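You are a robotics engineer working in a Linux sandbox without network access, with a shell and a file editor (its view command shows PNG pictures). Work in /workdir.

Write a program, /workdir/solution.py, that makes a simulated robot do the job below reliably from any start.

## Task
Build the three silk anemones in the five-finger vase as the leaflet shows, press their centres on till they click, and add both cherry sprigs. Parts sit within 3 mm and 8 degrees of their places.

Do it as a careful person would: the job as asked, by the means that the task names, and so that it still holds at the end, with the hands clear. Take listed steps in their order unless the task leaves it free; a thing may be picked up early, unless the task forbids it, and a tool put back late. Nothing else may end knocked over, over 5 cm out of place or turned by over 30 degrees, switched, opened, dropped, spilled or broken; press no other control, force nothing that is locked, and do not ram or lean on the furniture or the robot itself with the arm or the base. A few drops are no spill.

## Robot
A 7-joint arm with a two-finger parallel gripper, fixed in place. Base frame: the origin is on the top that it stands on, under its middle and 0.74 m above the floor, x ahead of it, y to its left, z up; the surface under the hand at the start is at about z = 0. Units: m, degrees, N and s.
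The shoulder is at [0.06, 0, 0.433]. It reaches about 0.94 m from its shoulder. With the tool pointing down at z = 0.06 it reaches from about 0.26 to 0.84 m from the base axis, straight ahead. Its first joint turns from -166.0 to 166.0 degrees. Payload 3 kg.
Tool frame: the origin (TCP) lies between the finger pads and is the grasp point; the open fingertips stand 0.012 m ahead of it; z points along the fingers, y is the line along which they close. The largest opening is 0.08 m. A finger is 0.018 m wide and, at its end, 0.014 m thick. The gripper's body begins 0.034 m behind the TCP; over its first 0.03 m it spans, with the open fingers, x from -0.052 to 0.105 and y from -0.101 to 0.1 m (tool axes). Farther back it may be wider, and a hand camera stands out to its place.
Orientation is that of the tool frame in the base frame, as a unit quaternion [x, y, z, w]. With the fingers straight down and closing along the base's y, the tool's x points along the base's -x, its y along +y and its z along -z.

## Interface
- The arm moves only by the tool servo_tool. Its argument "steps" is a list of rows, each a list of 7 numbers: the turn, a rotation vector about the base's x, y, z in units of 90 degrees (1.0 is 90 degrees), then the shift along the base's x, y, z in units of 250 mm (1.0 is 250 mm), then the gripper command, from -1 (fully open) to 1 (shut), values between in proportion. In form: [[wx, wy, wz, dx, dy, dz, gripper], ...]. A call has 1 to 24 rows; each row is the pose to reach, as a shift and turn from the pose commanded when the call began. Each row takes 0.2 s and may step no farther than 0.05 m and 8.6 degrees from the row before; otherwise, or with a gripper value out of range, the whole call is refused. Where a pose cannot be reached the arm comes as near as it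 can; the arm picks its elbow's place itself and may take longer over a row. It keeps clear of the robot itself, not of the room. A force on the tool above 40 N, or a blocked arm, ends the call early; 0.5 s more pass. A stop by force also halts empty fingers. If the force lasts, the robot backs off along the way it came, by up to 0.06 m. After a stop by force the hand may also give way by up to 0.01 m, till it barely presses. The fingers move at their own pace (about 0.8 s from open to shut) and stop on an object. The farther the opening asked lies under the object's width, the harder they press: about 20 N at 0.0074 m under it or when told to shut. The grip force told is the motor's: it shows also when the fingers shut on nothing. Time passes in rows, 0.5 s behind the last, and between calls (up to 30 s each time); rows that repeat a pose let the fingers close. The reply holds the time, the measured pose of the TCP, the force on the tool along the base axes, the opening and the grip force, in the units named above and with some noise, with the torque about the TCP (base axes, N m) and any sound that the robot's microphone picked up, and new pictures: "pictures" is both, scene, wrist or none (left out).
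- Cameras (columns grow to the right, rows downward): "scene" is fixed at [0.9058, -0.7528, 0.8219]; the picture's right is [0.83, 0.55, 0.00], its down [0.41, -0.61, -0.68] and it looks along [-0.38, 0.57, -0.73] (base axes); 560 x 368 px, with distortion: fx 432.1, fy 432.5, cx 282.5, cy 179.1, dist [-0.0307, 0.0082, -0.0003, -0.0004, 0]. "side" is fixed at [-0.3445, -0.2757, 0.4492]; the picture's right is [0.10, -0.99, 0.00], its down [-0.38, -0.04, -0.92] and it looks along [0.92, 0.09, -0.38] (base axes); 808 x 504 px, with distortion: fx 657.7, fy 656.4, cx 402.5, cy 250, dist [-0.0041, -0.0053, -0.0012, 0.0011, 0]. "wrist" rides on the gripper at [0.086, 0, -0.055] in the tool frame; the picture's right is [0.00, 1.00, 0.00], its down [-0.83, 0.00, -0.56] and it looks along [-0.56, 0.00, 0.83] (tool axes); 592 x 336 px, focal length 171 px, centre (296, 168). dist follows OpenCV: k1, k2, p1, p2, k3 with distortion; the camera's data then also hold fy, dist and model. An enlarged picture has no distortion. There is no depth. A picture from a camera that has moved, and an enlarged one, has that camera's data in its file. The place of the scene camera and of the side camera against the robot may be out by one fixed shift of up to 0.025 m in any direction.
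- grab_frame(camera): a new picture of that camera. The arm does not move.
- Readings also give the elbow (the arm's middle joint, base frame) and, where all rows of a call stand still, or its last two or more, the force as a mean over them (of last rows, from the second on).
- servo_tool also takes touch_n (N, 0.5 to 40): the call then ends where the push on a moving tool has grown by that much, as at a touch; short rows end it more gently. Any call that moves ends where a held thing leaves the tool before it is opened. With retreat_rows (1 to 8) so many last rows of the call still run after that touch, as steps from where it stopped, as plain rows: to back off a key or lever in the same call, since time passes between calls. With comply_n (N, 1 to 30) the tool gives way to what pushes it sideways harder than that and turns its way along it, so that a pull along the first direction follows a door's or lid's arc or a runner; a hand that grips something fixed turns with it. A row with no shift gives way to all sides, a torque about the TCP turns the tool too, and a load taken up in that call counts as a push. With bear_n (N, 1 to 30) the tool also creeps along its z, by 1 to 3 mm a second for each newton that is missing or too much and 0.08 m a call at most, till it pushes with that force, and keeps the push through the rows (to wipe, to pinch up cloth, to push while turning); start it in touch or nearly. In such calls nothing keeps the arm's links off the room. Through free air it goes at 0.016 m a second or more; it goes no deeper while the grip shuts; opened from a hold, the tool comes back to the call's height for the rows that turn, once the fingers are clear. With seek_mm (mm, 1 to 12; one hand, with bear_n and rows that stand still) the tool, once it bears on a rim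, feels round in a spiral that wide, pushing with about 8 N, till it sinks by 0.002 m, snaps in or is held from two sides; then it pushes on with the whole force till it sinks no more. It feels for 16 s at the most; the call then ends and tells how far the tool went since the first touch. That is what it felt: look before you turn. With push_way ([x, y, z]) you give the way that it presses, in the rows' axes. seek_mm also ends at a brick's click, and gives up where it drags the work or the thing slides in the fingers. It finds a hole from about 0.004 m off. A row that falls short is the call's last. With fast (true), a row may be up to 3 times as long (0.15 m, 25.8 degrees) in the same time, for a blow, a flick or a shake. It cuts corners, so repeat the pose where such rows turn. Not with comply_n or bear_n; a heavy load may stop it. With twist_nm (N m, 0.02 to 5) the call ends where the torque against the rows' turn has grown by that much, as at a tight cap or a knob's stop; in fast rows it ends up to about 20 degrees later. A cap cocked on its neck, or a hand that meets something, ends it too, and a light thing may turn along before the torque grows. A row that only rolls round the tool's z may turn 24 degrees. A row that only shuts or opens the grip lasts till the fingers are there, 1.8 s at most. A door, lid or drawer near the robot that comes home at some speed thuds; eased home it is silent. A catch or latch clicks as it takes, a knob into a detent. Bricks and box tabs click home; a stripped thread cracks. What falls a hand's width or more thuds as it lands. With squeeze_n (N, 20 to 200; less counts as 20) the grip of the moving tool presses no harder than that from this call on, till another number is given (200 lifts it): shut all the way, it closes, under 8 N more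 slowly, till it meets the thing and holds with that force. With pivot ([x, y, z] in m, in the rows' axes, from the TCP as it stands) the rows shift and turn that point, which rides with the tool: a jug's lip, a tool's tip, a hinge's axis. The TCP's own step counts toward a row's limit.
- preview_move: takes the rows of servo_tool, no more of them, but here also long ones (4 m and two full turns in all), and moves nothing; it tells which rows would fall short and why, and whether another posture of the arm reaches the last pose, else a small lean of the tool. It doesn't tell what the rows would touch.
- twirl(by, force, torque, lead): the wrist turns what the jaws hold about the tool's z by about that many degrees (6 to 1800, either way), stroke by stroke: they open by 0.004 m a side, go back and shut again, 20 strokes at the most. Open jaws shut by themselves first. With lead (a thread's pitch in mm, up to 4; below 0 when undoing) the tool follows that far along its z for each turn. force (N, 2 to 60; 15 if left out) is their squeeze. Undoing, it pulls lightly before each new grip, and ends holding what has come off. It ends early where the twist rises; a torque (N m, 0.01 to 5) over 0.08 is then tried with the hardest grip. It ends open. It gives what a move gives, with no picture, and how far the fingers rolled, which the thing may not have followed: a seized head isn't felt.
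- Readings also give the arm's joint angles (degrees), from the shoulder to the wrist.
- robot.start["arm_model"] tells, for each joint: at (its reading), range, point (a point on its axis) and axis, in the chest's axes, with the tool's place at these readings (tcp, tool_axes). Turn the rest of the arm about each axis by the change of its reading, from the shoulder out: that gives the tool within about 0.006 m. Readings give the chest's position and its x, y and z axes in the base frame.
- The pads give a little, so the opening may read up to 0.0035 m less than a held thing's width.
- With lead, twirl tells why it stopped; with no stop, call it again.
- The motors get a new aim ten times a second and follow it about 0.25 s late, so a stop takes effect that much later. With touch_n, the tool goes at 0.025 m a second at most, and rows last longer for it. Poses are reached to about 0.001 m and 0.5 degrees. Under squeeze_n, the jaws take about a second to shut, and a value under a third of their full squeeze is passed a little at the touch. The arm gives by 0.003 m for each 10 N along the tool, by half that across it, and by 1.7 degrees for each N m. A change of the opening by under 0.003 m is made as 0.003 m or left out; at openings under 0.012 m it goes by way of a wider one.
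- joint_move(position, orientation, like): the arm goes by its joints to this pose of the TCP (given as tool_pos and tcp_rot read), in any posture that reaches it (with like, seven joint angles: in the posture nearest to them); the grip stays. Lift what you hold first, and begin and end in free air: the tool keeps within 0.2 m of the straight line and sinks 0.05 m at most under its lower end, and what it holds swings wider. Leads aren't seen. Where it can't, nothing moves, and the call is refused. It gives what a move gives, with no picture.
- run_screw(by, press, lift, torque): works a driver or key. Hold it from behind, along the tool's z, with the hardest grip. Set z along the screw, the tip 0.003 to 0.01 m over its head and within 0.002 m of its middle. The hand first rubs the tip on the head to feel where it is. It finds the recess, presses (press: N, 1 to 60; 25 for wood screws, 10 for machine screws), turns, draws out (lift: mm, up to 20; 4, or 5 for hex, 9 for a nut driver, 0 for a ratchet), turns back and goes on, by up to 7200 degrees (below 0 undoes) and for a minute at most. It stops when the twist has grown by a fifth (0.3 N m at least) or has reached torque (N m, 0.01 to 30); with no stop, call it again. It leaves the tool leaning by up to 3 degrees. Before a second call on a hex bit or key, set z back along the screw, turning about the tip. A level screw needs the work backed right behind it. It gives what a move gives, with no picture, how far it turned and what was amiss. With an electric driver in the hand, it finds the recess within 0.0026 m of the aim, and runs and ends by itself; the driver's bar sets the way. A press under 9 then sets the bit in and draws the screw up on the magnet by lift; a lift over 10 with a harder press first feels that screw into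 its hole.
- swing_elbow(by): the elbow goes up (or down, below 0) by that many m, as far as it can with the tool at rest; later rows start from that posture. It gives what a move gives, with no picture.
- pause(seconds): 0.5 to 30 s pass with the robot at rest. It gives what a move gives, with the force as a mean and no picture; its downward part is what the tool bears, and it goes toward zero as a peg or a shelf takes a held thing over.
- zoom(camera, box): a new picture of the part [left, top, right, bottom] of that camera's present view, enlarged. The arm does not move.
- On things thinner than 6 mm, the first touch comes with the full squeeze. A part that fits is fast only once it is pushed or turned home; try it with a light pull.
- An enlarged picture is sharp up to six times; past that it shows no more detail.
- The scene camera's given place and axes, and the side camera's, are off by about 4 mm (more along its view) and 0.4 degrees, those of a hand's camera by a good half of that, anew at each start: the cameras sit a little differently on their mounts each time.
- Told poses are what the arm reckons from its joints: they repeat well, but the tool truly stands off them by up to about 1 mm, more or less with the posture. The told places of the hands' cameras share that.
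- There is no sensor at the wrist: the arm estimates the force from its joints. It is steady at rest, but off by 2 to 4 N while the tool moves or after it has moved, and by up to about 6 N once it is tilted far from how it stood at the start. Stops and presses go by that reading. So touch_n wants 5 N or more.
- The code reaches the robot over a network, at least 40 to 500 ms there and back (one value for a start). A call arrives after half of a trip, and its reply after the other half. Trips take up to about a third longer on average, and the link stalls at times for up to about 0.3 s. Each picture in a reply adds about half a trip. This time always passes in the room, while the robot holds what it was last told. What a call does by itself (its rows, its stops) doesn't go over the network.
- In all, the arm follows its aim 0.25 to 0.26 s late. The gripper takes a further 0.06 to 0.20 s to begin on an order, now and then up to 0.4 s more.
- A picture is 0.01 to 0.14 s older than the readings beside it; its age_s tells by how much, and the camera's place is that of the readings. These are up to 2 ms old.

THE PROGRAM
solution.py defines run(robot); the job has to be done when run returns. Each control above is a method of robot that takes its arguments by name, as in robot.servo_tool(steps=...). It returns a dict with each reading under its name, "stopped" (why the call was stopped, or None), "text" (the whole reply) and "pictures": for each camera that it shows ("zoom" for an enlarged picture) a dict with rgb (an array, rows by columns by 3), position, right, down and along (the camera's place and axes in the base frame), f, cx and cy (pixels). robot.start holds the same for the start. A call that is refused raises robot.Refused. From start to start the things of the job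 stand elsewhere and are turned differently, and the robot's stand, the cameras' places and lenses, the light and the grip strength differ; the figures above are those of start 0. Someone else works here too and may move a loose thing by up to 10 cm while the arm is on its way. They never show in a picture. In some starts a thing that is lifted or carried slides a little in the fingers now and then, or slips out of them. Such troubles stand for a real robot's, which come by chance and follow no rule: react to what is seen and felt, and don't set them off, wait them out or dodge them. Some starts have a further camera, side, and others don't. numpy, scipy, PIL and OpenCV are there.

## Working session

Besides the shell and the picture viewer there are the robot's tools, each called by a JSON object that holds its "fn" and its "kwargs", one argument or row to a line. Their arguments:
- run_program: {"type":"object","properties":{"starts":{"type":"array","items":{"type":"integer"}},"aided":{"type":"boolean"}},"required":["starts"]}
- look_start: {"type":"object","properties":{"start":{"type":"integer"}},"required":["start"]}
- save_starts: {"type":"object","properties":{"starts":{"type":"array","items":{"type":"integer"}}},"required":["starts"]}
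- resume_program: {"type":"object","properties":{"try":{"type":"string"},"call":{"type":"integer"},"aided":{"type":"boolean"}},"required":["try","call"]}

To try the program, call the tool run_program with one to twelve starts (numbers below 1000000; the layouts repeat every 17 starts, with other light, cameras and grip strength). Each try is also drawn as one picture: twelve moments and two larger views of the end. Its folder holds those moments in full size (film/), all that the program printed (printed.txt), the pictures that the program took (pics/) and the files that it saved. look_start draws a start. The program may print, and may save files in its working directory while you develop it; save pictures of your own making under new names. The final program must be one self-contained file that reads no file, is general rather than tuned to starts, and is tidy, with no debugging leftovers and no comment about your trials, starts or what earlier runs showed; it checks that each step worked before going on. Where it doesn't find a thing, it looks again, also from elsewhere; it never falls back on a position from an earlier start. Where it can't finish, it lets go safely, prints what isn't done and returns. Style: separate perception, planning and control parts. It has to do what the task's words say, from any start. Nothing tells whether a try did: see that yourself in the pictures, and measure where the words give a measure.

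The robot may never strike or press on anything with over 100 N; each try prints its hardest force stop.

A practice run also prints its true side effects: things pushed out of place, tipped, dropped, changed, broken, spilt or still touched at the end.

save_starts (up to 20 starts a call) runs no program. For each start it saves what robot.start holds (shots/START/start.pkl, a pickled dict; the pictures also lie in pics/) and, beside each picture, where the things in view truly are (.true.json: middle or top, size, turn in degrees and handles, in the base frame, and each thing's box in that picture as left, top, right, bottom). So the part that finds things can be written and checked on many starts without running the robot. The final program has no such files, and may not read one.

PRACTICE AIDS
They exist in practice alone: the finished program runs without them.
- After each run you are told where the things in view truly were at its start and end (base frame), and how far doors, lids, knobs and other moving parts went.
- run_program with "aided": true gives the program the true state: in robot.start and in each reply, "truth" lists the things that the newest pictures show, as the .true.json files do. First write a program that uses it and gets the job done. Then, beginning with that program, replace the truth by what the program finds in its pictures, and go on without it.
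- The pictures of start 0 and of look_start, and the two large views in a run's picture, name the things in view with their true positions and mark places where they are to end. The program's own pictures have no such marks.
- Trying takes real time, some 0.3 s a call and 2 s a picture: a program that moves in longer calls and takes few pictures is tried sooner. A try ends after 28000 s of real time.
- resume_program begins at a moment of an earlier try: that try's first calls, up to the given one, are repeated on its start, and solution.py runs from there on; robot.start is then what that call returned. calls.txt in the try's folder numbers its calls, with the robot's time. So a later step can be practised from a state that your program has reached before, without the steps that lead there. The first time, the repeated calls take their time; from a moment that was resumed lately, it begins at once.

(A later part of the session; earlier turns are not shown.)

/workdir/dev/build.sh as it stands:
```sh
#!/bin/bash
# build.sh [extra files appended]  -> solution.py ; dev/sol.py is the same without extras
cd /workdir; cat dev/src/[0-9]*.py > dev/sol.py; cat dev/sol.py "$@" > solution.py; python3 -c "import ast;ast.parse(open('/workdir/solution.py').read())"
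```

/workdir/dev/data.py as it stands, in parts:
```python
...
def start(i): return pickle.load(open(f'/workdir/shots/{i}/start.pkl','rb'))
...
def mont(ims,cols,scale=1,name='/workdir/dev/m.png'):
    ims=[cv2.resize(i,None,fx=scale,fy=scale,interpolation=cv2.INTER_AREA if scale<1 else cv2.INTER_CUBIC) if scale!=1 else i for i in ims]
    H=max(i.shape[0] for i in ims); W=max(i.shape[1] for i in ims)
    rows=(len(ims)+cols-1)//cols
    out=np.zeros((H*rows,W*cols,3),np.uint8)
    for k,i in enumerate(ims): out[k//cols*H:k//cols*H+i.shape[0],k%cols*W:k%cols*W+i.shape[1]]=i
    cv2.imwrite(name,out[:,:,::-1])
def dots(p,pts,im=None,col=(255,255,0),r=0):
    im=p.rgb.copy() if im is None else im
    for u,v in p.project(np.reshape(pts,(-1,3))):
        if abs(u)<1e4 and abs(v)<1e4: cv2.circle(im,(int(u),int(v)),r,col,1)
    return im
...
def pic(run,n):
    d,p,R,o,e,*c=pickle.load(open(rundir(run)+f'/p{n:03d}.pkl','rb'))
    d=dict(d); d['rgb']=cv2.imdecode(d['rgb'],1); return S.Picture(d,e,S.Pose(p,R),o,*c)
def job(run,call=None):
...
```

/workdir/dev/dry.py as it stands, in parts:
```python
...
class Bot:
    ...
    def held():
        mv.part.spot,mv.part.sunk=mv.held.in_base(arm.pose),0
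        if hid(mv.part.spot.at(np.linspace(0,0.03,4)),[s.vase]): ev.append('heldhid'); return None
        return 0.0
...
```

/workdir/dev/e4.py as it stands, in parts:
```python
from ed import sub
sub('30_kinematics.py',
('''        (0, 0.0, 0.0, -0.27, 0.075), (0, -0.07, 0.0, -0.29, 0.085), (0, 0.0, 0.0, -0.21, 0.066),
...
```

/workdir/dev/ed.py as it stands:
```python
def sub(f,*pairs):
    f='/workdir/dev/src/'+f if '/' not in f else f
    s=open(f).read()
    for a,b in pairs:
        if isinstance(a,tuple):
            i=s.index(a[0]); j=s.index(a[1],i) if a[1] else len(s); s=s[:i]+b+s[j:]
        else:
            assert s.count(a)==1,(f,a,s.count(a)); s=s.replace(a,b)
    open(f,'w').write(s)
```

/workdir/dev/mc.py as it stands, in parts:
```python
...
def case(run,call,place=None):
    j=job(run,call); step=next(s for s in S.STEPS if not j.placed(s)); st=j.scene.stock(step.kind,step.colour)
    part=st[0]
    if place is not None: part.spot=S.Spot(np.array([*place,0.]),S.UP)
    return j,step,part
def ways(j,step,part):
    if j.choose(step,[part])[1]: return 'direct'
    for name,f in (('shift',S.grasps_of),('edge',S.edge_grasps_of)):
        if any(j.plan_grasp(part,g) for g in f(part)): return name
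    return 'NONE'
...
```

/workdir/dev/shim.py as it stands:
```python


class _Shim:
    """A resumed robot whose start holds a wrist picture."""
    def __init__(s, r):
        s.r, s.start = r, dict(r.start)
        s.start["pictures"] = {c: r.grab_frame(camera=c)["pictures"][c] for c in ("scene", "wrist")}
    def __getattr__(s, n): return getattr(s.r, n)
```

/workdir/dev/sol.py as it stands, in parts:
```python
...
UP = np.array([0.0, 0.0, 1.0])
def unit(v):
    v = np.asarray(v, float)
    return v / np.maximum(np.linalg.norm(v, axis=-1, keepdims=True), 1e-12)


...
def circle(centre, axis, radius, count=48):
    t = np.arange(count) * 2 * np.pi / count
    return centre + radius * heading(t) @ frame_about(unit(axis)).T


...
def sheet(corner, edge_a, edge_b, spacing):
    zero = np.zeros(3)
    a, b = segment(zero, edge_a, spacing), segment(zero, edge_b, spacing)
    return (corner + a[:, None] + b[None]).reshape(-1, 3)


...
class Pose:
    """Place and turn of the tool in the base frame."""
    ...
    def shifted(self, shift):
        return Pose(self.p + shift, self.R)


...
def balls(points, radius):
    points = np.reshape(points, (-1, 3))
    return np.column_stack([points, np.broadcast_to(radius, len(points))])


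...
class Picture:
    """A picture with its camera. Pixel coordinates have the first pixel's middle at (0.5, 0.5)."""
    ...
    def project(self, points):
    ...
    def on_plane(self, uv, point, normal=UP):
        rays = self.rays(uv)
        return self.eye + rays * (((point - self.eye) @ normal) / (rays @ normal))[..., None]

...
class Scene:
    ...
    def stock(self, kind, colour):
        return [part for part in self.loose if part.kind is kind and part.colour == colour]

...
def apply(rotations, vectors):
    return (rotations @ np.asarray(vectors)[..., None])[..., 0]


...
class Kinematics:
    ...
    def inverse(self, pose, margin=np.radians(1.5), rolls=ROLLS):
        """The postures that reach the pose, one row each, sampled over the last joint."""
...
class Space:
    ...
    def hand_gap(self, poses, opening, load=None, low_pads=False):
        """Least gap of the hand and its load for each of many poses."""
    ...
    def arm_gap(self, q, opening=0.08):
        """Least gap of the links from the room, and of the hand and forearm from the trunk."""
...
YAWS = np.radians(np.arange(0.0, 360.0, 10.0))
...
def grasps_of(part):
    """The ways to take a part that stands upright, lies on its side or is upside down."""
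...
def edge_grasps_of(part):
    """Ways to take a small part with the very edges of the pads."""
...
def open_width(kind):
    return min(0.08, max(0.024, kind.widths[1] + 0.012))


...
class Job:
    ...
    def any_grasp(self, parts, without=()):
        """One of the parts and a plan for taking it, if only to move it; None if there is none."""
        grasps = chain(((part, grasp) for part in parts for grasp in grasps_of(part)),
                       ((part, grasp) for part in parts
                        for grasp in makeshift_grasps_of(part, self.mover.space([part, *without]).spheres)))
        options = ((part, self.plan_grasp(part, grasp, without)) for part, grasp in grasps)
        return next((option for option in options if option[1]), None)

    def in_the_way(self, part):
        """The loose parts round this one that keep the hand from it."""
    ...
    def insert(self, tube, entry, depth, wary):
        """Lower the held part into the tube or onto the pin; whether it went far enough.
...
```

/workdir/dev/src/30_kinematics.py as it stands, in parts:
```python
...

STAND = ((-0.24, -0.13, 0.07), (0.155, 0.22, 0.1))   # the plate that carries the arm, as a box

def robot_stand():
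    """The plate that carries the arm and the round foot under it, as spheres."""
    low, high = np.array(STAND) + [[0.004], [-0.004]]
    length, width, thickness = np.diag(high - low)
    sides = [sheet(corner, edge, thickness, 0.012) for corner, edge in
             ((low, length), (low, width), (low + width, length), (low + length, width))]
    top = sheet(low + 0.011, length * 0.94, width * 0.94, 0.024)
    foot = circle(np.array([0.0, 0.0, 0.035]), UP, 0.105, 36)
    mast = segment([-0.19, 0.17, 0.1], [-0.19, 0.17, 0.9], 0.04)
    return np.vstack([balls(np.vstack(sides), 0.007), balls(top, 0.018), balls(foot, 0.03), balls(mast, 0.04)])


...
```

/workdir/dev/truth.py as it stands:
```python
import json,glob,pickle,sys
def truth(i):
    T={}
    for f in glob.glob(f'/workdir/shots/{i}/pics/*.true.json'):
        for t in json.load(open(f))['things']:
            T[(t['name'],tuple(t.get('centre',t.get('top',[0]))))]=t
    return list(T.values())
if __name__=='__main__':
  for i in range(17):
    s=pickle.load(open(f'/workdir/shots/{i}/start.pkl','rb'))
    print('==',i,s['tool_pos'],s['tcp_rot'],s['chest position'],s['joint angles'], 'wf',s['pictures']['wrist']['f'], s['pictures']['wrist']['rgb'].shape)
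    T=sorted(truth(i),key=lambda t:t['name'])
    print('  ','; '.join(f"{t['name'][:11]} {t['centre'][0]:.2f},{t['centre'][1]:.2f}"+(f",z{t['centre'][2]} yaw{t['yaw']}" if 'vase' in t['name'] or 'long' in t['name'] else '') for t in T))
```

View /workdir/dev/m.png

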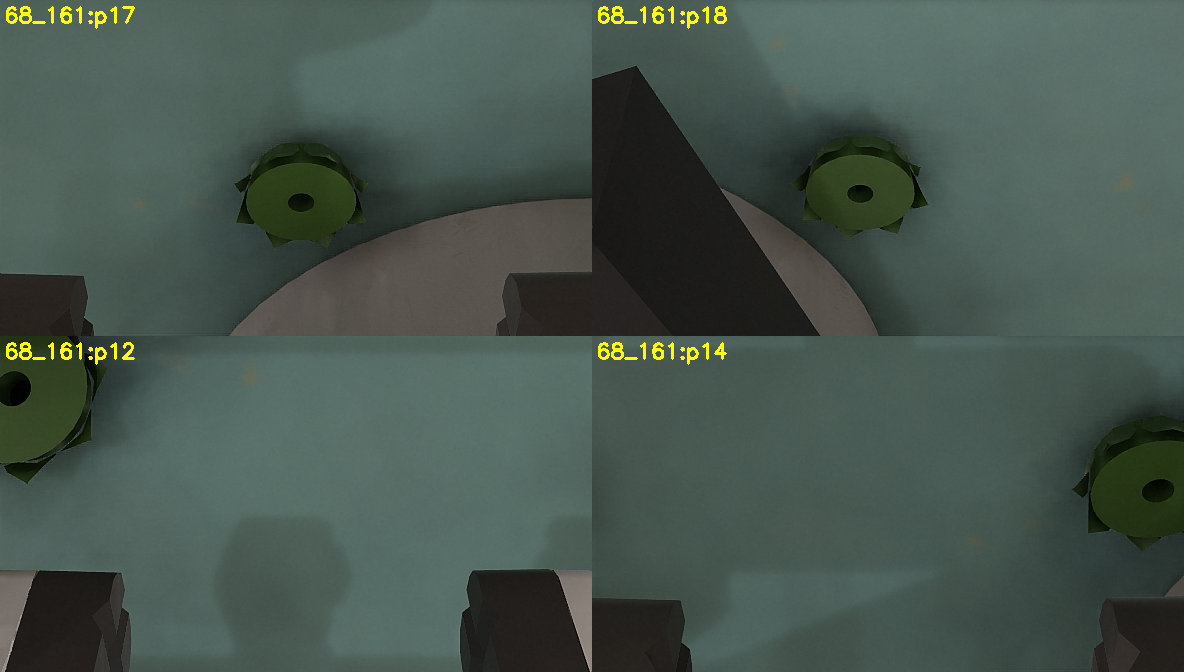

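```bash
cd /workdir/dev; cat data.py; cat f.py | head -40; cat mc.py; cat src/20_pictures.py | head -75
```

```text
import pickle,glob,sys,numpy as np,cv2,importlib
sys.path.insert(0,'/workdir/dev')
import sol as S
from truth import truth
def start(i): return pickle.load(open(f'/workdir/shots/{i}/start.pkl','rb'))
def survey(i):
    f=glob.glob(f'/workdir/runs/00[78]_start{i}/survey.pkl')[0]
    return [S.Picture(d,None,S.Pose(p,R),o) for d,p,R,o in pickle.load(open(f,'rb'))]
def table(i): return S.find_table([S.Picture(p) for k,p in start(i)['pictures'].items() if k!='side'])
def mont(ims,cols,scale=1,name='/workdir/dev/m.png'):
    ims=[cv2.resize(i,None,fx=scale,fy=scale,interpolation=cv2.INTER_AREA if scale<1 else cv2.INTER_CUBIC) if scale!=1 else i for i in ims]
    H=max(i.shape[0] for i in ims); W=max(i.shape[1] for i in ims)
    rows=(len(ims)+cols-1)//cols
    out=np.zeros((H*rows,W*cols,3),np.uint8)
    for k,i in enumerate(ims): out[k//cols*H:k//cols*H+i.shape[0],k%cols*W:k%cols*W+i.shape[1]]=i
    cv2.imwrite(name,out[:,:,::-1])
def dots(p,pts,im=None,col=(255,255,0),r=0):
    im=p.rgb.copy() if im is None else im
    for u,v in p.project(np.reshape(pts,(-1,3))):
        if abs(u)<1e4 and abs(v)<1e4: cv2.circle(im,(int(u),int(v)),r,col,1)
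    return im
def old(f,err=None,opening=0.08):
    d=pickle.load(open('/workdir/runs/'+f+'.pkl','rb'))
    return S.Picture(d,err,S.Pose(np.array(d['tool_pos']),np.array(d['tool_R'])) if 'tool_R' in d else None,opening)
def show(p,edges,k=1,im=None,col=(255,255,0)):
    im=cv2.resize(p.rgb,None,fx=k,fy=k,interpolation=cv2.INTER_CUBIC) if im is None else im
    for e in edges:
        for u,v in p.project(e.points)*k:
            if abs(u)<1e4 and abs(v)<1e4: cv2.circle(im,(int(u),int(v)),0 if k<2 else 1,(255,0,255) if e.rough else col,-1)
    return im
KINDS={k.name:k for k in (S.LONG_STEM,S.SHORT_STEM,S.SPRIG,S.CALYX,S.LARGE_RING,S.SMALL_RING,S.CENTRE)}
def rundir(run): return '/workdir/runs/'+run if isinstance(run,str) else glob.glob(f'/workdir/runs/{run:03d}_*')[0]
def pic(run,n):
    d,p,R,o,e,*c=pickle.load(open(rundir(run)+f'/p{n:03d}.pkl','rb'))
    d=dict(d); d['rgb']=cv2.imdecode(d['rgb'],1); return S.Picture(d,e,S.Pose(p,R),o,*c)
def job(run,call=None):
    import fake
    d=rundir(run); i=int(d.split('start')[1].split('_')[0])%17
    f=sorted(glob.glob(d+'/state*.pkl'))[-1] if call is None else d+f'/state{call:04d}.pkl'
    st=pickle.load(open(f,'rb')); j=S.Job(fake.Fake(i)); s=j.scene
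    t=st['table']; s.table=S.Table(t['middle'],t['yaw'] if 'yaw' in t else np.arctan2(t['along'][1],t['along'][0]))
    for k,c in (('vase',S.Vase),('rack',S.Rack),('leaflet',S.Leaflet)): setattr(s,k,st[k] and c(*st[k]))
    P=lambda p:S.Part(KINDS[p[0]],p[1],S.Spot(p[2],p[3]),p[4])
    s.loose=[P(p) for p in st['loose']]; s.stacks=[[P(p) for p in x] for x in st['stacks']]
    j.arm.camera_error=st['err']; j.arm.q=st['q']; j.arm.cast=st.get('cast'); return j
"""f.py cols scale run:n,n,n ... : montage of overlays (or plain pictures with p prefix)"""
from data import *
import os
ims=[]
for a in sys.argv[3:]:
    r,ns=a.split(':'); r='%03d_start%s'%(int(r.split('_')[0]),r.split('_')[1])
    for n in ns.split(','):
        f=f'/workdir/runs/{r}/f{int(n.strip("p")):03d}.png'
        if n[0]=='p' or not os.path.exists(f):
            im=pic(r,int(n.strip('p'))).rgb.copy()
        else: im=cv2.imread(f)[:,:,::-1].copy()
        if not os.environ.get('W'): im=im[:,96:496].copy()
        cv2.putText(im,a.split(':')[0]+':'+n,(4,22),0,0.7,(255,255,0),2); ims.append(im)
mont(ims,int(sys.argv[1]),float(sys.argv[2]))
"""mc.py seed n : moved parts that can't be taken"""
import sys,glob,re,pickle,time,numpy as np
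from data import *
from scipy.spatial.distance import cdist
S._log=lambda *a:None
RUNS=['023_start19','023_start23','023_start24','023_start27','023_start29','023_start30','023_start31','034_start17','034_start18','034_start25','034_start28','040_start20','040_start21','040_start22','040_start26','040_start32','040_start33']
def case(run,call,place=None):
    j=job(run,call); step=next(s for s in S.STEPS if not j.placed(s)); st=j.scene.stock(step.kind,step.colour)
    part=st[0]
    if place is not None: part.spot=S.Spot(np.array([*place,0.]),S.UP)
    return j,step,part
def ways(j,step,part):
    if j.choose(step,[part])[1]: return 'direct'
    for name,f in (('shift',S.grasps_of),('edge',S.edge_grasps_of)):
        if any(j.plan_grasp(part,g) for g in f(part)): return name
    return 'NONE'
if __name__=='__main__':
    rnd=np.random.default_rng(int(sys.argv[1])); cnt={}; bad=[]
    for k in range(int(sys.argv[2])):
        run=rnd.choice(RUNS); calls=[int(f[-8:-4]) for f in sorted(glob.glob(f'/workdir/runs/{run}/state*.pkl'))][3:15]
        call=int(rnd.choice(calls))
        try: j,step,part=case(run,call)
        except Exception as e: continue
        if part.sunk: continue
        sp=np.vstack([j.scene.spheres([part]),S.robot_stand()]); sp=sp[sp[:,2]-sp[:,3]<0.02]
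        for _ in range(50):
            p=part.spot.foot+S.heading(rnd.uniform(0,6.28))*rnd.uniform(0.03,0.1)
            if (np.linalg.norm(sp[:,:2]-p[:2],axis=1)-sp[:,3]).min()>part.kind.radius+0.005 and j.scene.table.room(p)>0.05: break
        else: continue
        part.spot=S.Spot(p*[1,1,0],S.UP); w=ways(j,step,part); cnt[w]=cnt.get(w,0)+1
        if w=='NONE':
            bad.append((str(run),call,p[:2].round(4).tolist()))
            print(run,call,step,p[:2].round(3),'vase',j.scene.vase.local(p)[:2].round(3),'rack',j.scene.rack.local(p)[:2].round(3),'reach %.2f'%np.linalg.norm(p-j.mover.kin.shoulder),flush=True)
    print(cnt); pickle.dump(bad,open(f'bad{sys.argv[1]}.pkl','wb'))

# ======================================================================================
# Perception: pictures and colours
# ======================================================================================

# For each colour, the margins by which the tones a and b lie inside its bounds.
COLOURS = {
    "table": lambda a, b: [(a - 0.075) / 0.05, (b + 0.24) / 0.08, (0.16 - b) / 0.1, (a + b + 0.05) / 0.07],
    "red": lambda a, b: [(-0.5 - a) / 0.3, (b + 0.38) / 0.1, (0.2 - b) / 0.08],
    "blue": lambda a, b: [(b - 0.24) / 0.16, (a + 0.08) / 0.1],
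    "green": lambda a, b: [(-0.25 - b) / 0.12, (a - 0.06) / 0.08],
    "pink": lambda a, b: [(-0.25 - a) / 0.12, (a + 0.85) / 0.2, (b + 0.01) / 0.06],
    "wood": lambda a, b: [(-0.04 - a) / 0.08, (-0.3 - b) / 0.1],
    "bark": lambda a, b: [(-0.12 - a) / 0.1, (0.02 - b) / 0.1],
    "gold": lambda a, b: [(-0.04 - a) / 0.08, (-0.55 - b) / 0.15],
    "dark": lambda a, b: [(0.03 - a) / 0.06, (a + 0.35) / 0.08, (b + 0.2) / 0.08, (0.3 - b) / 0.08],
    "plain": lambda a, b: [(0.075 - a) / 0.05, (a + 0.3) / 0.08, (b + 0.38) / 0.08, (0.26 - b) / 0.08],
}


class Picture:
    """A picture with its camera. Pixel coordinates have the first pixel's middle at (0.5, 0.5)."""

    def __init__(self, data, error=None, tool=None, opening=None, cast=None):
        self.data, self.tool, self.opening, self.cast = data, tool, opening, cast
        self.rgb = np.asarray(data["rgb"])
        self.size = np.array(self.rgb.shape[1::-1], float)
        self.focal = np.array([data["f"], data.get("fy", data["f"])], float)
        self.centre = np.array([data["cx"], data["cy"]], float)
        self.dist = data.get("dist")
        self._colours = {}
        u, _, v = np.linalg.svd(np.stack([data["right"], data["down"], data["along"]], 1))
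        self.told = Pose(np.array(data["position"], float), u @ v)
        self.correct(np.zeros(6) if error is None else error)

    def correct(self, error):
        """Apply the camera's mounting error: a shift and a turn in its own axes."""
        self.error, self.eye, self.R = error, self.told.to_base(error[:3]), self.told.R @ turn(error[3:])
        return self

    def project(self, points):
        local = (np.asarray(points) - self.eye) @ self.R
        xy = local[..., :2] / np.maximum(local[..., 2:], 1e-4)
        if self.dist is not None:
            k1, k2, p1, p2, k3 = self.dist
            x, y = np.moveaxis(np.clip(xy, -1.6, 1.6), -1, 0)
            r2 = x * x + y * y
            xy = xy * (1 + r2 * (k1 + r2 * (k2 + r2 * k3)))[..., None] + np.stack(
                [2 * p1 * x * y + p2 * (r2 + 2 * x * x), p1 * (r2 + 2 * y * y) + 2 * p2 * x * y], -1)
        return self.centre + self.focal * xy

    def rays(self, uv):
        xy = (np.asarray(uv) - self.centre) / self.focal
        return unit(np.concatenate([xy, np.ones_like(xy[..., :1])], -1) @ self.R.T)

    def on_plane(self, uv, point, normal=UP):
        rays = self.rays(uv)
        return self.eye + rays * (((point - self.eye) @ normal) / (rays @ normal))[..., None]

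    def inside(self, uv, border=1.0):
        return np.all((uv > border) & (uv < self.size - border), -1)

    def scale(self, point):
        """Pixels for a metre at this point."""
        return self.focal[0] / max((point - self.eye) @ self.R[:, 2], 1e-3)

    def sample(self, image, uv):
        """Values of an image of this picture's size at many places."""
        flat = np.clip(np.reshape(uv, (-1, 2)) - 0.5, -9, 9000).astype(np.float32)
        count, width = len(flat), 512
        flat = np.resize(flat, (-(-max(count, 1) // width), width, 2))
        values = cv2.remap(image, flat, None, cv2.INTER_LINEAR, borderMode=cv2.BORDER_REPLICATE)
        return values.reshape((-1,) + image.shape[2:])[:count].reshape(np.shape(uv)[:-1] + image.shape[2:])

    def behind_hand(self, points, grow=0.0006):
```

```bash
cd /workdir/dev; cat > st1.py <<'E'
from data import *
ims=[]
def box(p,im):
    lo,hi=np.array(S.STAND)
    for z,c in ((lo[2],(0,255,255)),(hi[2],(255,255,0))):
        P=[(lo[0],lo[1],z),(hi[0],lo[1],z),(hi[0],hi[1],z),(lo[0],hi[1],z),(lo[0],lo[1],z)]
        for a,b in zip(P,P[1:]): dots(p,np.linspace(a,b,80),im,c)
    dots(p,S.circle(np.zeros(3),S.UP,0.135,100),im,(255,0,255))
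    return im
for n in (15,16):
    p=pic('068_start161',n); ims.append(box(p,p.rgb.copy())); print(p.eye,p.focal)
for i in (0,3,5,9):
    s=start(i); p=S.Picture(s['pictures']['scene']); im=box(p,p.rgb.copy()); u,v=p.project(np.array([0,0,0.08])).astype(int)
    u=max(u,110); v=max(v,70)
    ims.append(cv2.resize(im[v-62:v+62,u-110:u+110],None,fx=2.69,fy=2.69,interpolation=cv2.INTER_CUBIC))
mont(ims,2)
E
python3 st1.py
```

```text
[ 0.13557445 -0.31485609  0.28892685] [266.4 266.4]
[ 0.27542914 -0.14884098  0.28786239] [266.4 266.4]
```

View /workdir/dev/m.png

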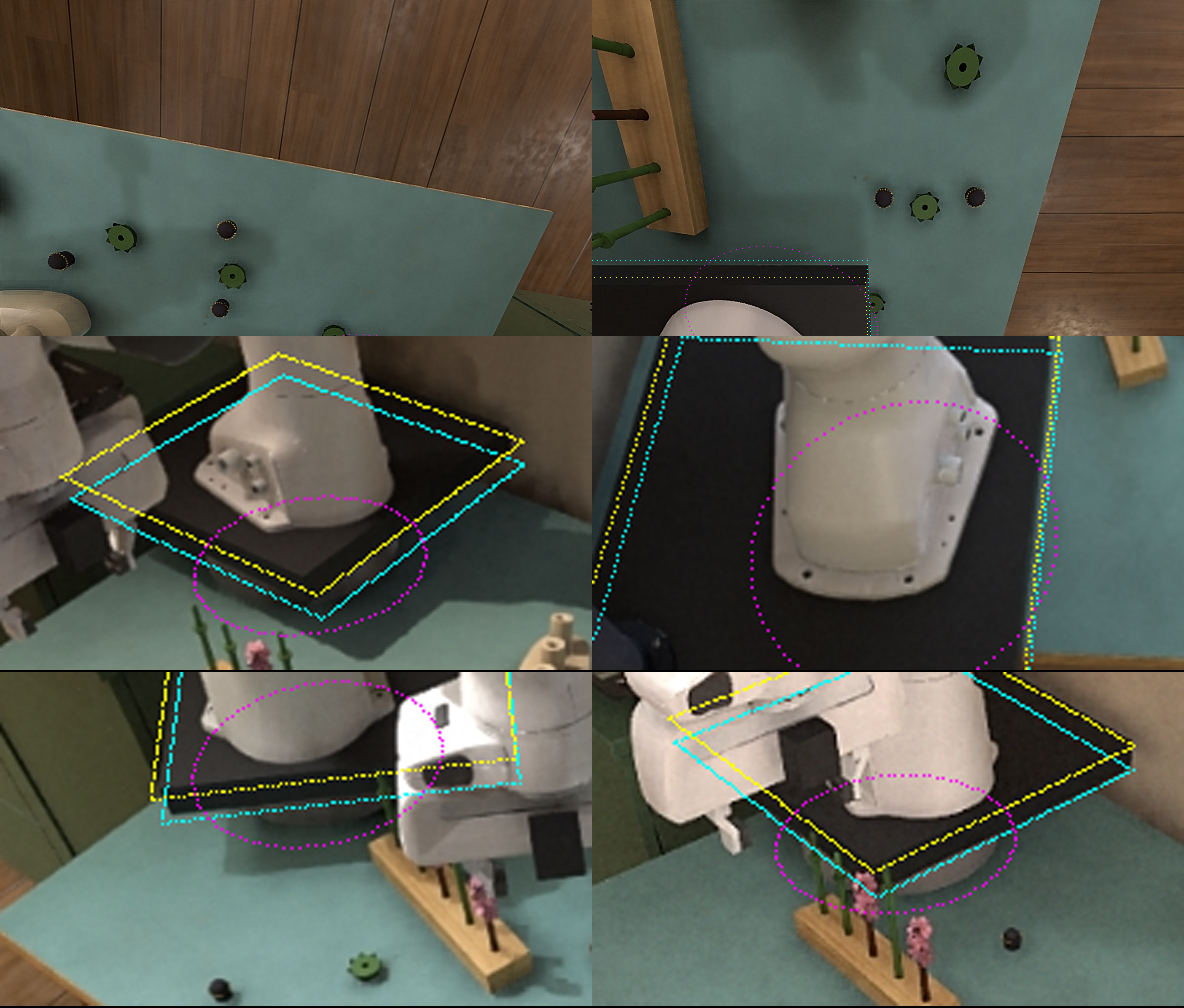

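```bash
cd /workdir/dev; export OMP_NUM_THREADS=1 OPENBLAS_NUM_THREADS=1; cat > st2.py <<'E'
from data import *
S._log=lambda *a:None
p=pic('068_start161',17)
# foot edge
for uv in ((232,333),(300,258),(400,220),(500,203),(590,198)):
    for z in (0.0,0.01,0.02,0.03,0.05): print(np.linalg.norm(p.on_plane(np.array(uv,float),np.array([0,0,z]))[:2]).round(4),end=' ')
    print()
print(p.eye)
p=pic('068_start161',18);print(p.eye)
for uv in ((45,68),(2,78),(228,334),(2,246),(88,334)):
    print([p.on_plane(np.array(uv,float),np.array([0,0,z]))[:2].round(4).tolist() for z in (0.07,0.08,0.1)])
j=job('068_start161',194)
part=[q for q in j.scene.stock(S.CALYX,'green')][0]; print(part.spot.foot)
space=j.mover.space([part])
for g in S.grasps_of(part)+S.edge_grasps_of(part):
    R=g.turns; work=S.Pose(part.spot.foot-S.apply(R,g.held.foot),R); back=S.unit(S.UP-R[:,:,2]); op=S.open_width(part.kind)
    gs=np.array([space.hand_gap(work.shifted(back*S.HOVER*s),op,low_pads=True) for s in (0,.5,1)])
    i=gs[0].argmax(); 
    q=j.mover.kin.inverse(S.Pose(work.p[i],R[i]))
    if gs[0,i]>-0.004: print('pitch %.0f'%np.degrees(np.arctan2(-(S.UP@R[0])[0],-(S.UP@R[0])[2])),'yaw',np.degrees(S.YAWS[i]).round(),(gs[:,i]*1000).round(1),len(q),space.arm_gap(q,op).max().round(3) if len(q) else None)
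E
python3 st2.py; grep -n "HOVER\b" src/*.py | head -3; grep -n "def tool_rotation" -A12 src/*.py
```

```text
0.11 0.1165 0.1242 0.1328 0.1521 
0.1154 0.1246 0.1341 0.144 0.1645 
0.1133 0.1239 0.1345 0.1451 0.1666 
0.1109 0.1218 0.1328 0.1438 0.1657 
0.11 0.1206 0.1313 0.1421 0.1639 
[ 0.02402306 -0.31444769  0.18645359]
[ 0.2258281  -0.1972944   0.18560912]
[[0.1495, -0.1317], [0.1561, -0.1374], [0.1693, -0.1487]]
[[0.15, -0.1249], [0.1566, -0.1311], [0.1697, -0.1437]]
[[0.0808, -0.1321], [0.0933, -0.1377], [0.1184, -0.149]]
[[0.1174, -0.1052], [0.1268, -0.1132], [0.1455, -0.1291]]
[[0.0898, -0.1072], [0.1016, -0.115], [0.1251, -0.1306]]
[ 0.18742035 -0.18871656  0.        ]
pitch -0 yaw 260.0 [16.8 16.9 17.4] 61 0.012
pitch -10 yaw 260.0 [22.5 25.6 27.5] 107 0.031
pitch 10 yaw 110.0 [17.5 22.3 28. ] 93 0.05
pitch -20 yaw 260.0 [20.  28.  38.2] 99 0.048
pitch 20 yaw 90.0 [21.5 25.6 36.6] 78 0.05
pitch -30 yaw 250.0 [14.9 25.6 31.2] 86 0.05
pitch -40 yaw 250.0 [ 8.7 26.4 35.9] 47 0.05
pitch -44 yaw 250.0 [ 6.2 24.3 35.1] 45 0.05
pitch -48 yaw 250.0 [ 3.7 21.2 33.9] 42 0.05
pitch -0 yaw 120.0 [19.5 19.5 20.7] 67 0.05
pitch -0 yaw 260.0 [18.  23.6 24.4] 61 0.018
pitch -20 yaw 260.0 [19.3 27.9 34.1] 102 0.044
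pitch -20 yaw 260.0 [20.8 27.  36.6] 90 0.05
pitch 20 yaw 100.0 [22.2 35.3 43.3] 71 0.05
pitch 20 yaw 90.0 [17.7 21.5 33.7] 80 0.05
pitch -35 yaw 240.0 [11.2 11.4 16.9] 79 0.05
pitch -35 yaw 260.0 [12.5 27.9 36.8] 44 0.05
pitch -48 yaw 250.0 [ 3.7 21.7 35. ] 42 0.05
pitch -48 yaw 300.0 [ 4.1 22.  34.6] 38 0.05
pitch -54 yaw 30.0 [2.3 0.  5.2] 49 -0.049
pitch -54 yaw 240.0 [ 1.1 13.8 25.5] 44 0.05
pitch 27 yaw 90.0 [13.9 32.8 40.6] 54 0.05
pitch 27 yaw 90.0 [13.9 30.6 44.7] 55 0.05
pitch -0 yaw 120.0 [22.7 23.2 24.2] 67 0.05
pitch -0 yaw 260.0 [18.  24.2 28. ] 60 0.021
pitch -20 yaw 260.0 [18.1 26.6 30.5] 102 0.041
pitch -20 yaw 260.0 [18.1 23.5 34. ] 89 0.05
pitch 20 yaw 100.0 [20.8 32.3 41.2] 69 0.05
pitch 20 yaw 80.0 [14.3 16.8 29.5] 103 0.05
pitch -35 yaw 240.0 [ 9.8  8.5 13.9] 83 0.049
pitch -35 yaw 280.0 [12.7 31.8 41.2] 38 0.05
pitch -48 yaw 20.0 [3.7 9.5 7.1] 42 -0.034
pitch -48 yaw 240.0 [ 4.8 14.  25.1] 44 0.05
pitch -54 yaw 220.0 [ 0.9 -7.   0.2] 48 0.05
pitch -54 yaw 320.0 [ 2.4 12.9 24.6] 38 0.05
pitch 27 yaw 90.0 [14.  29.8 38.1] 52 0.05
pitch 27 yaw 90.0 [13.8 27.7 41.7] 58 0.05
pitch -0 yaw 110.0 [23.8 23.8 24.8] 62 0.05
pitch -0 yaw 260.0 [18.  22.6 27.8] 60 0.022
pitch -20 yaw 260.0 [17.7 24.8 28.7] 103 0.039
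pitch -20 yaw 260.0 [16.5 21.9 32.8] 90 0.05
pitch 20 yaw 100.0 [20.1 30.8 40.1] 69 0.05
pitch 20 yaw 80.0 [13.2 15.6 28.5] 102 0.05
pitch -35 yaw 240.0 [ 8.5  7.2 12.5] 85 0.048
pitch -35 yaw 280.0 [11.8 31.8 40.2] 38 0.05
pitch -48 yaw 240.0 [ 4.7 16.9 25. ] 45 0.05
pitch -48 yaw 320.0 [ 5.  14.2 25.2] 35 0.05
pitch -54 yaw 20.0 [ 1.8 12.1  9.1] 44 -0.047
pitch -54 yaw 320.0 [ 1.6 11.8 23.6] 38 0.05
pitch 27 yaw 90.0 [14.  28.3 36.8] 51 0.05
pitch 27 yaw 90.0 [13.8 26.3 40.3] 58 0.05
src/34_plans.py:8:HOVER = 0.045
src/34_plans.py:207:        ready, opening = work.shifted(back * HOVER), max(open_width(kind), grasp.opening)
src/34_plans.py:208:        gaps = np.min([space.hand_gap(work.shifted(back * HOVER * share), opening, low_pads=True)
src/10_geometry.py:55:def tool_rotation(yaw, pitch=0.0, axis=UP):
src/10_geometry.py-56-    """Tool pointing against the axis, its camera facing along yaw; a pitch (degrees) above 0
src/10_geometry.py-57-    swings the fingers the way the camera faces."""
src/10_geometry.py-58-    yaw, pitch = np.broadcast_arrays(np.asarray(yaw, float), np.radians(pitch))
src/10_geometry.py-59-    spin = turn(yaw.reshape(-1, 1) * UP)
src/10_geometry.py-60-    lean = turn(pitch.reshape(-1, 1) * np.array([0.0, -1.0, 0.0]))
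src/10_geometry.py-61-    result = frame_about(axis) @ spin @ np.diag([-1.0, 1.0, -1.0]) @ lean
src/10_geometry.py-62-    return result.reshape(yaw.shape + (3, 3))
src/10_geometry.py-63-
src/10_geometry.py-64-
src/10_geometry.py-65-@dataclass
src/10_geometry.py-66-class Pose:
src/10_geometry.py-67-    """Place and turn of the tool in the base frame."""
```

```bash
cd /workdir/dev; export OMP_NUM_THREADS=1 OPENBLAS_NUM_THREADS=1; cat > st2.py <<'E'
from data import *
S._log=lambda *a:None
j=job('068_start161',194)
part=min(j.scene.stock(S.CALYX,'green'),key=lambda q:q.spot.foot[0]); print(part.spot.foot)
space=j.mover.space([part])
for g in S.grasps_of(part)+S.edge_grasps_of(part):
    R=g.turns; work=S.Pose(part.spot.foot-S.apply(R,g.held.foot),R); back=S.unit(S.UP-R[:,:,2]); op=S.open_width(part.kind)
    gs=np.array([space.hand_gap(work.shifted(back*S.HOVER*s),op,low_pads=True) for s in (0,.5,1)])
    i=gs[0].argmax(); 
    q=j.mover.kin.inverse(S.Pose(work.p[i],R[i]))
    if gs[0,i]>-0.006: print('pitch %.0f'%np.degrees(np.arctan2(-(S.UP@R[0])[0],-(S.UP@R[0])[2])),'yaw',np.degrees(S.YAWS[i]).round(),(gs[:,i]*1000).round(1),len(q),space.arm_gap(q,op).max().round(3) if len(q) else None)
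p=pic('068_start161',18)
for uv in ((135,192),(200,232),(255,285),(284,333)):
    print([np.linalg.norm(p.on_plane(np.array(uv,float),np.array([0,0,z]))[:2]).round(4) for z in (0,0.005,0.01,0.015,0.02)])
E
python3 st2.py; grep -l "" /dev/null; python3 - <<'E'
import sys; sys.path.insert(0,'/workdir/dev')
from data import *
ims=[]
for i in range(0,20):
    try: s=start(i)
    except: continue
    if 'side' in s['pictures']:
        p=S.Picture(s['pictures']['side']); u,v=p.project(np.array([0,0,0.05]))
        print(i,p.eye.round(2),round(u),round(v))
E
```

```text
[ 0.05441916 -0.12895863 -0.        ]
pitch -40 yaw 280.0 [-3.3 -5.5  0.8] 40 -0.023
pitch -44 yaw 280.0 [-3.8 -4.9  2.7] 35 -0.016
pitch -48 yaw 280.0 [-4.4 -4.3  4.6] 37 -0.009
pitch -35 yaw 280.0 [-3.1 -3.7  1.3] 48 -0.026
pitch -48 yaw 280.0 [-5.6 -5.3  3.5] 37 -0.01
pitch -48 yaw 280.0 [-1.   1.3  9. ] 36 -0.003
pitch -54 yaw 290.0 [-2.9 -7.  -2.1] 36 0.001
pitch -54 yaw 290.0 [ 1.2 -5.6  4.7] 36 0.008
pitch -35 yaw 280.0 [-1.1 -0.6  4.5] 46 -0.023
pitch -48 yaw 280.0 [ 0.5  4.9 11.4] 36 0.001
pitch -54 yaw 290.0 [-5.5 -7.  -5. ] 36 -0.002
pitch -54 yaw 280.0 [ 1.7  6.6 13.3] 37 0.013
pitch -35 yaw 270.0 [-1.6 -1.6 11. ] 48 -0.02
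pitch -48 yaw 290.0 [ 0.5 -4.5  3.3] 35 0.001
pitch -54 yaw 280.0 [ 2.9  8.4 14.4] 37 0.015
[np.float64(0.1103), np.float64(0.1151), np.float64(0.1199), np.float64(0.1248), np.float64(0.1297)]
[np.float64(0.11), np.float64(0.1142), np.float64(0.1186), np.float64(0.123), np.float64(0.1275)]
[np.float64(0.1095), np.float64(0.1126), np.float64(0.116), np.float64(0.1196), np.float64(0.1235)]
[np.float64(0.1094), np.float64(0.1112), np.float64(0.1135), np.float64(0.1161), np.float64(0.119)]
0 [-0.34 -0.28  0.45] 86 548
1 [1.27 0.3  0.5 ] 499 177
2 [-0.33 -0.65  0.54] 29 363
3 [-0.11 -0.93  0.4 ] -32 308
4 [-0.85 -0.9   0.78] 217 353
5 [ 0.26 -0.63  0.47] -61 420
6 [ 0.85 -1.02  0.39] 317 230
7 [ 1.01 -0.89  0.53] 253 181
8 [-0.27 -0.72  0.38] -25 392
9 [-0.37 -0.65  0.4 ] -55 391
10 [-0.19 -0.96  0.55] 9 315
11 [-0.9  -1.17  0.75] 150 316
12 [-0.31 -1.29  0.48] 145 309
13 [-0.48 -1.12  0.37] 82 299
14 [-0.27 -0.95  0.36] 59 307
15 [-0.78 -1.03  0.88] 181 340
16 [ 0.49 -0.69  0.48] -52 374
17 [-0.29 -0.59  0.42] -93 455
18 [1.35 1.26 0.87] 547 245
19 [-0.28 -0.72  0.54] 32 341
```

```bash
cd /workdir/dev; export OMP_NUM_THREADS=1 OPENBLAS_NUM_THREADS=1; python3 - <<'E'
from data import *
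p=pic('068_start161',16)
g=p.rgb.astype(float).sum(2)
print([ (v,int(g[v,200:230].mean())) for v in range(260,292,1)])
print([ (u,int(g[320:330,u].mean())) for u in range(270,284,1)])
for uv in ((215,285),(215,265),(276.5,325)):
    print([p.on_plane(np.array(uv,float),np.array([0,0,z]))[:2].round(4).tolist() for z in (0.06,0.065,0.07,0.1)])
E
(timeout 500 python3 mc.py 1 400 > mc1.txt &  timeout 500 python3 mc.py 2 400 > mc2.txt; wait); cat mc1.txt mc2.txt | cut -c1-170
```

```text
[(260, 180), (261, 177), (262, 189), (263, 186), (264, 213), (265, 92), (266, 59), (267, 70), (268, 69), (269, 69), (270, 69), (271, 69), (272, 73), (273, 72), (274, 69), (275, 69), (276, 69), (277, 70), (278, 69), (279, 69), (280, 69), (281, 69), (282, 70), (283, 70), (284, 61), (285, 107), (286, 108), (287, 108), (288, 107), (289, 107), (290, 107), (291, 106)]
[(270, 119), (271, 123), (272, 123), (273, 121), (274, 119), (275, 122), (276, 136), (277, 131), (278, 126), (279, 247), (280, 227), (281, 222), (282, 222), (283, 225)]
[[0.1204, -0.0659], [0.1238, -0.0677], [0.1272, -0.0695], [0.1476, -0.0804]]
[[0.1442, -0.0694], [0.1471, -0.0711], [0.15, -0.0729], [0.1672, -0.0833]]
[[0.0658, -0.1273], [0.0704, -0.1278], [0.075, -0.1283], [0.1026, -0.1311]]
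040_start21 289 blue small ring for tube 5 [ 0.936 -0.02 ] vase [-0.096 -0.412] rack [ 0.613 -0.034] reach 0.98
034_start25 166 calyx for tube 3 [ 0.151 -0.102] vase [-0.306  0.053] rack [0.091 0.181] reach 0.45
023_start23 349 centre for tube 5 [ 0.13  -0.141] vase [0.154 0.239] rack [0.113 0.038] reach 0.46
040_start26 395 centre for tube 3 [ 0.192 -0.084] vase [ 0.269 -0.113] rack [0.011 0.076] reach 0.46
023_start30 316 white small ring for tube 3 [ 0.911 -0.142] vase [-0.029 -0.551] rack [ 0.79  -0.073] reach 0.96
023_start24 217 white large ring for tube 3 [ 0.833 -0.388] vase [ 0.412 -0.264] rack [ 0.697 -0.258] reach 0.97
023_start31 368 centre for tube 3 [ 0.133 -0.069] vase [-0.259  0.126] rack [ 0.027 -0.091] reach 0.44
034_start18 123 calyx for tube 5 [ 0.91  -0.144] vase [-0.174 -0.343] rack [ 0.159 -0.024] reach 0.96
040_start22 314 blue small ring for tube 5 [0.825 0.369] vase [-0.184 -0.177] rack [ 0.614 -0.071] reach 0.95
034_start28 148 calyx for tube 3 [ 0.23  -0.237] vase [ 0.152 -0.022] rack [-0.01  -0.046] reach 0.52
023_start27 298 white small ring for tube 3 [ 0.901 -0.189] vase [-0.405 -0.167] rack [ 0.731 -0.114] reach 0.96
040_start22 314 blue small ring for tube 5 [0.803 0.438] vase [-0.117 -0.205] rack [ 0.629 -0.   ] reach 0.96
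023_start24 217 white large ring for tube 3 [ 0.869 -0.402] vase [ 0.446 -0.284] rack [ 0.732 -0.275] reach 1.00
023_start19 155 calyx for tube 3 [ 0.147 -0.061] vase [0.213 0.252] rack [ 0.053 -0.143] reach 0.45
023_start19 128 calyx for tube 5 [ 0.313 -0.258] vase [0.02  0.082] rack [-0.122  0.046] reach 0.56
040_start26 146 calyx for tube 3 [ 0.312 -0.208] vase [ 0.131 -0.011] rack [ 0.131 -0.048] reach 0.54
```

```bash
cd /workdir/dev; export OMP_NUM_THREADS=1 OPENBLAS_NUM_THREADS=1; grep -n "STAND\|robot_stand" src/*.py; python3 - <<'E'
from ed import sub
sub('30_kinematics.py',
("STAND = ((-0.24, -0.13, 0.07), (0.155, 0.22, 0.1))","STAND = ((-0.24, -0.131, 0.065), (0.148, 0.22, 0.1))"),
("np.array(STAND) + [[0.004], [-0.004]]","np.array(STAND) + [[0.006], [-0.006]]"),
("    foot = circle(np.array([0.0, 0.0, 0.035]), UP, 0.105, 36)\n","    foot = np.vstack([circle(UP * height, UP, 0.094, 40) for height in (0.008, 0.03, 0.052)])\n"),
("top = sheet(low + 0.011, length * 0.94, width * 0.94, 0.024)","top = sheet(low + 0.012, length * 0.935, width * 0.93, 0.024)"),
("balls(foot, 0.03)","balls(foot, 0.018)"))
E
./build.sh dev/dbg.py; cat > mc4.py <<'E'
from mc import *
C=[('034_start25',166,0.151,-0.102),('023_start23',349,0.13,-0.141),('040_start26',395,0.192,-0.084),('023_start31',368,0.133,-0.069),('034_start28',148,0.23,-0.237),('023_start19',155,0.147,-0.061),('023_start19',128,0.313,-0.258),('040_start26',146,0.312,-0.208)]
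if __name__=='__main__':
  for run,call,x,y in C:
    j,step,part=case(run,call,(x,y)); print(run,call,step,ways(j,step,part),len(j.in_the_way(part)))
  j=job('068_start161',194)
  part=min(j.scene.stock(S.CALYX,'green'),key=lambda q:q.spot.foot[0]); o=j.any_grasp([part]); print(o and (o[1].cost,np.degrees(o[1].q).round()))
E
python3 mc4.py
```

```text
src/22_survey.py:84:    evidence *= box_gaps(np.array([STAND]) + [[-0.04], [0.04]], points + UP * 0.08) > 0
src/26_parts.py:333:        return np.vstack([robot_stand(), self.spheres(without) + [0, 0, 0, 0.001]])
src/26_parts.py:339:        plate = np.array(STAND)[CORNERS, np.arange(3)]
src/30_kinematics.py:172:STAND = ((-0.24, -0.13, 0.07), (0.155, 0.22, 0.1))   # the plate that carries the arm, as a box
src/30_kinematics.py:175:def robot_stand():
src/30_kinematics.py:177:    low, high = np.array(STAND) + [[0.004], [-0.004]]
src/30_kinematics.py:196:        self.spheres = np.vstack([robot_stand(), np.reshape(spheres, (-1, 4))])
034_start25 166 calyx for tube 3 NONE 1
023_start23 349 centre for tube 5 NONE 0
040_start26 395 centre for tube 3 edge 1
023_start31 368 centre for tube 3 NONE 0
034_start28 148 calyx for tube 3 NONE 2
023_start19 155 calyx for tube 3 NONE 0
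023_start19 128 calyx for tube 5 NONE 1
040_start26 146 calyx for tube 3 NONE 1
(np.float64(8.231900610273984), array([-91.,  35.,  -0., 155.,  -1.,  44.,   0.]))
```

```bash
cd /workdir/dev; cat mkres.py; python3 mkres.py 068_start161 194 2
```

```text
"""mkres.py run call : solution.py that goes on from the state saved at that call"""
import sys,base64,subprocess,glob,re
run,call=sys.argv[1],int(sys.argv[2])
raw=open(f'/workdir/runs/{run}/state{call:04d}.pkl','rb').read()
open('/workdir/dev/res.py','w').write(f'''
import base64 as _b64
_ST = _pk.loads(_b64.b64decode({base64.b64encode(raw)!r}))
_N['call'] += {call} - 2
def _prep(j):
    st, s = _ST, j.scene
    K = {{k.name: k for k in (LONG_STEM, SHORT_STEM, SPRIG, CALYX, LARGE_RING, SMALL_RING, CENTRE)}}
    s.table = Table(st['table']['middle'], st['table']['yaw'])
    for k, c in (('vase', Vase), ('rack', Rack), ('leaflet', Leaflet)): setattr(s, k, st[k] and c(*st[k]))
    P = lambda p: Part(K[p[0]], p[1], Spot(p[2], p[3]), p[4])
    s.loose = [P(p) for p in st['loose']]; s.stacks = [[P(p) for p in x] for x in st['stacks']]
    j.arm.camera_error, j.arm.cast = st['err'], st['cast']
    done = [x for x in STEPS if j.placed(x)]; f = j.do_step
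    j.do_step = lambda x: None if x in done or {len(sys.argv) > 3} and STEPS.index(x) >= len(done) + {int(sys.argv[3]) if len(sys.argv) > 3 else 0} else f(x)
Job.prepare = _prep
_runjob = lambda robot: Job(_Shim(robot)).run()
''')
subprocess.run('cd /workdir; dev/build.sh dev/dbg.py dev/shim.py dev/res.py '+' '.join(sys.argv[4:]),shell=True)
```

{"fn": "resume_program", "kwargs": {
  "try": "068_start161",
  "call": 194,
  "aided": true
}}

```text
start 161: the program ran to its end; ended at 504 s after 120 calls; force stops 0; side effects: none; picture: runs/069_start161/film.png
truly, at the start (base frame, m): five-finger vase middle [0.46, -0.08, 0.04], turned 13.0 degrees; short flower stem middle [0.186, 0.076, 0.065], turned -10.0 degrees; calyx middle [0.308, -0.212, 0.005], turned -22.0 degrees; large petal ring middle [0.696, -0.239, 0.009], turned -39.0 degrees; small petal ring middle [0.648, -0.141, 0.008], turned -94.0 degrees; long flower stem middle [0.316, 0.053, 0.083], turned -10.0 degrees; calyx middle [0.102, -0.146, 0.005], turned -22.0 degrees; large petal ring middle [0.644, -0.022, 0.009], turned 116.0 degrees; small petal ring middle [0.59, -0.227, 0.008], turned -52.0 degrees; short flower stem middle [0.23, 0.068, 0.065], turned -10.0 degrees; calyx middle [0.185, -0.189, 0.005], turned 167.0 degrees; large petal ring middle [0.456, -0.24, 0.009], turned 122.0 degrees; small petal ring middle [0.794, -0.255, 0.008], turned -44.0 degrees; cherry blossom sprig middle [0.359, 0.045, 0.063], turned -10.0 degrees; cherry blossom sprig middle [0.273, 0.061, 0.063], turned -10.0 degrees; flower centre middle [0.375, -0.174, 0.01], turned -166.0 degrees
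truly, at the end (base frame, m): five-finger vase middle [0.46, -0.08, 0.04], turned 13.0 degrees; short flower stem middle [0.55, -0.059, 0.106], turned -61.0 degrees; calyx middle [0.359, -0.105, 0.142], turned 16.0 degrees; large petal ring middle [0.696, -0.239, 0.009], turned -39.0 degrees; small petal ring middle [0.648, -0.141, 0.008], turned -94.0 degrees; long flower stem middle [0.46, -0.08, 0.126], turned -39.0 degrees; calyx middle [0.46, -0.081, 0.182], turned 90.0 degrees; large petal ring middle [0.644, -0.022, 0.009], turned 116.0 degrees; small petal ring middle [0.59, -0.227, 0.008], turned -52.0 degrees; short flower stem middle [0.37, -0.102, 0.106], turned -48.0 degrees; calyx middle [0.561, -0.057, 0.142], turned -172.0 degrees; large petal ring middle [0.456, -0.24, 0.009], turned 122.0 degrees; small petal ring middle [0.794, -0.255, 0.008], turned -44.0 degrees; cherry blossom sprig middle [0.36, 0.045, 0.063], turned -10.0 degrees; cherry blossom sprig middle [0.273, 0.06, 0.063], turned -10.0 degrees; flower centre middle [0.375, -0.174, 0.01], turned -166.0 degrees
Done: three anemones and two sprigs stand in the vase.
```

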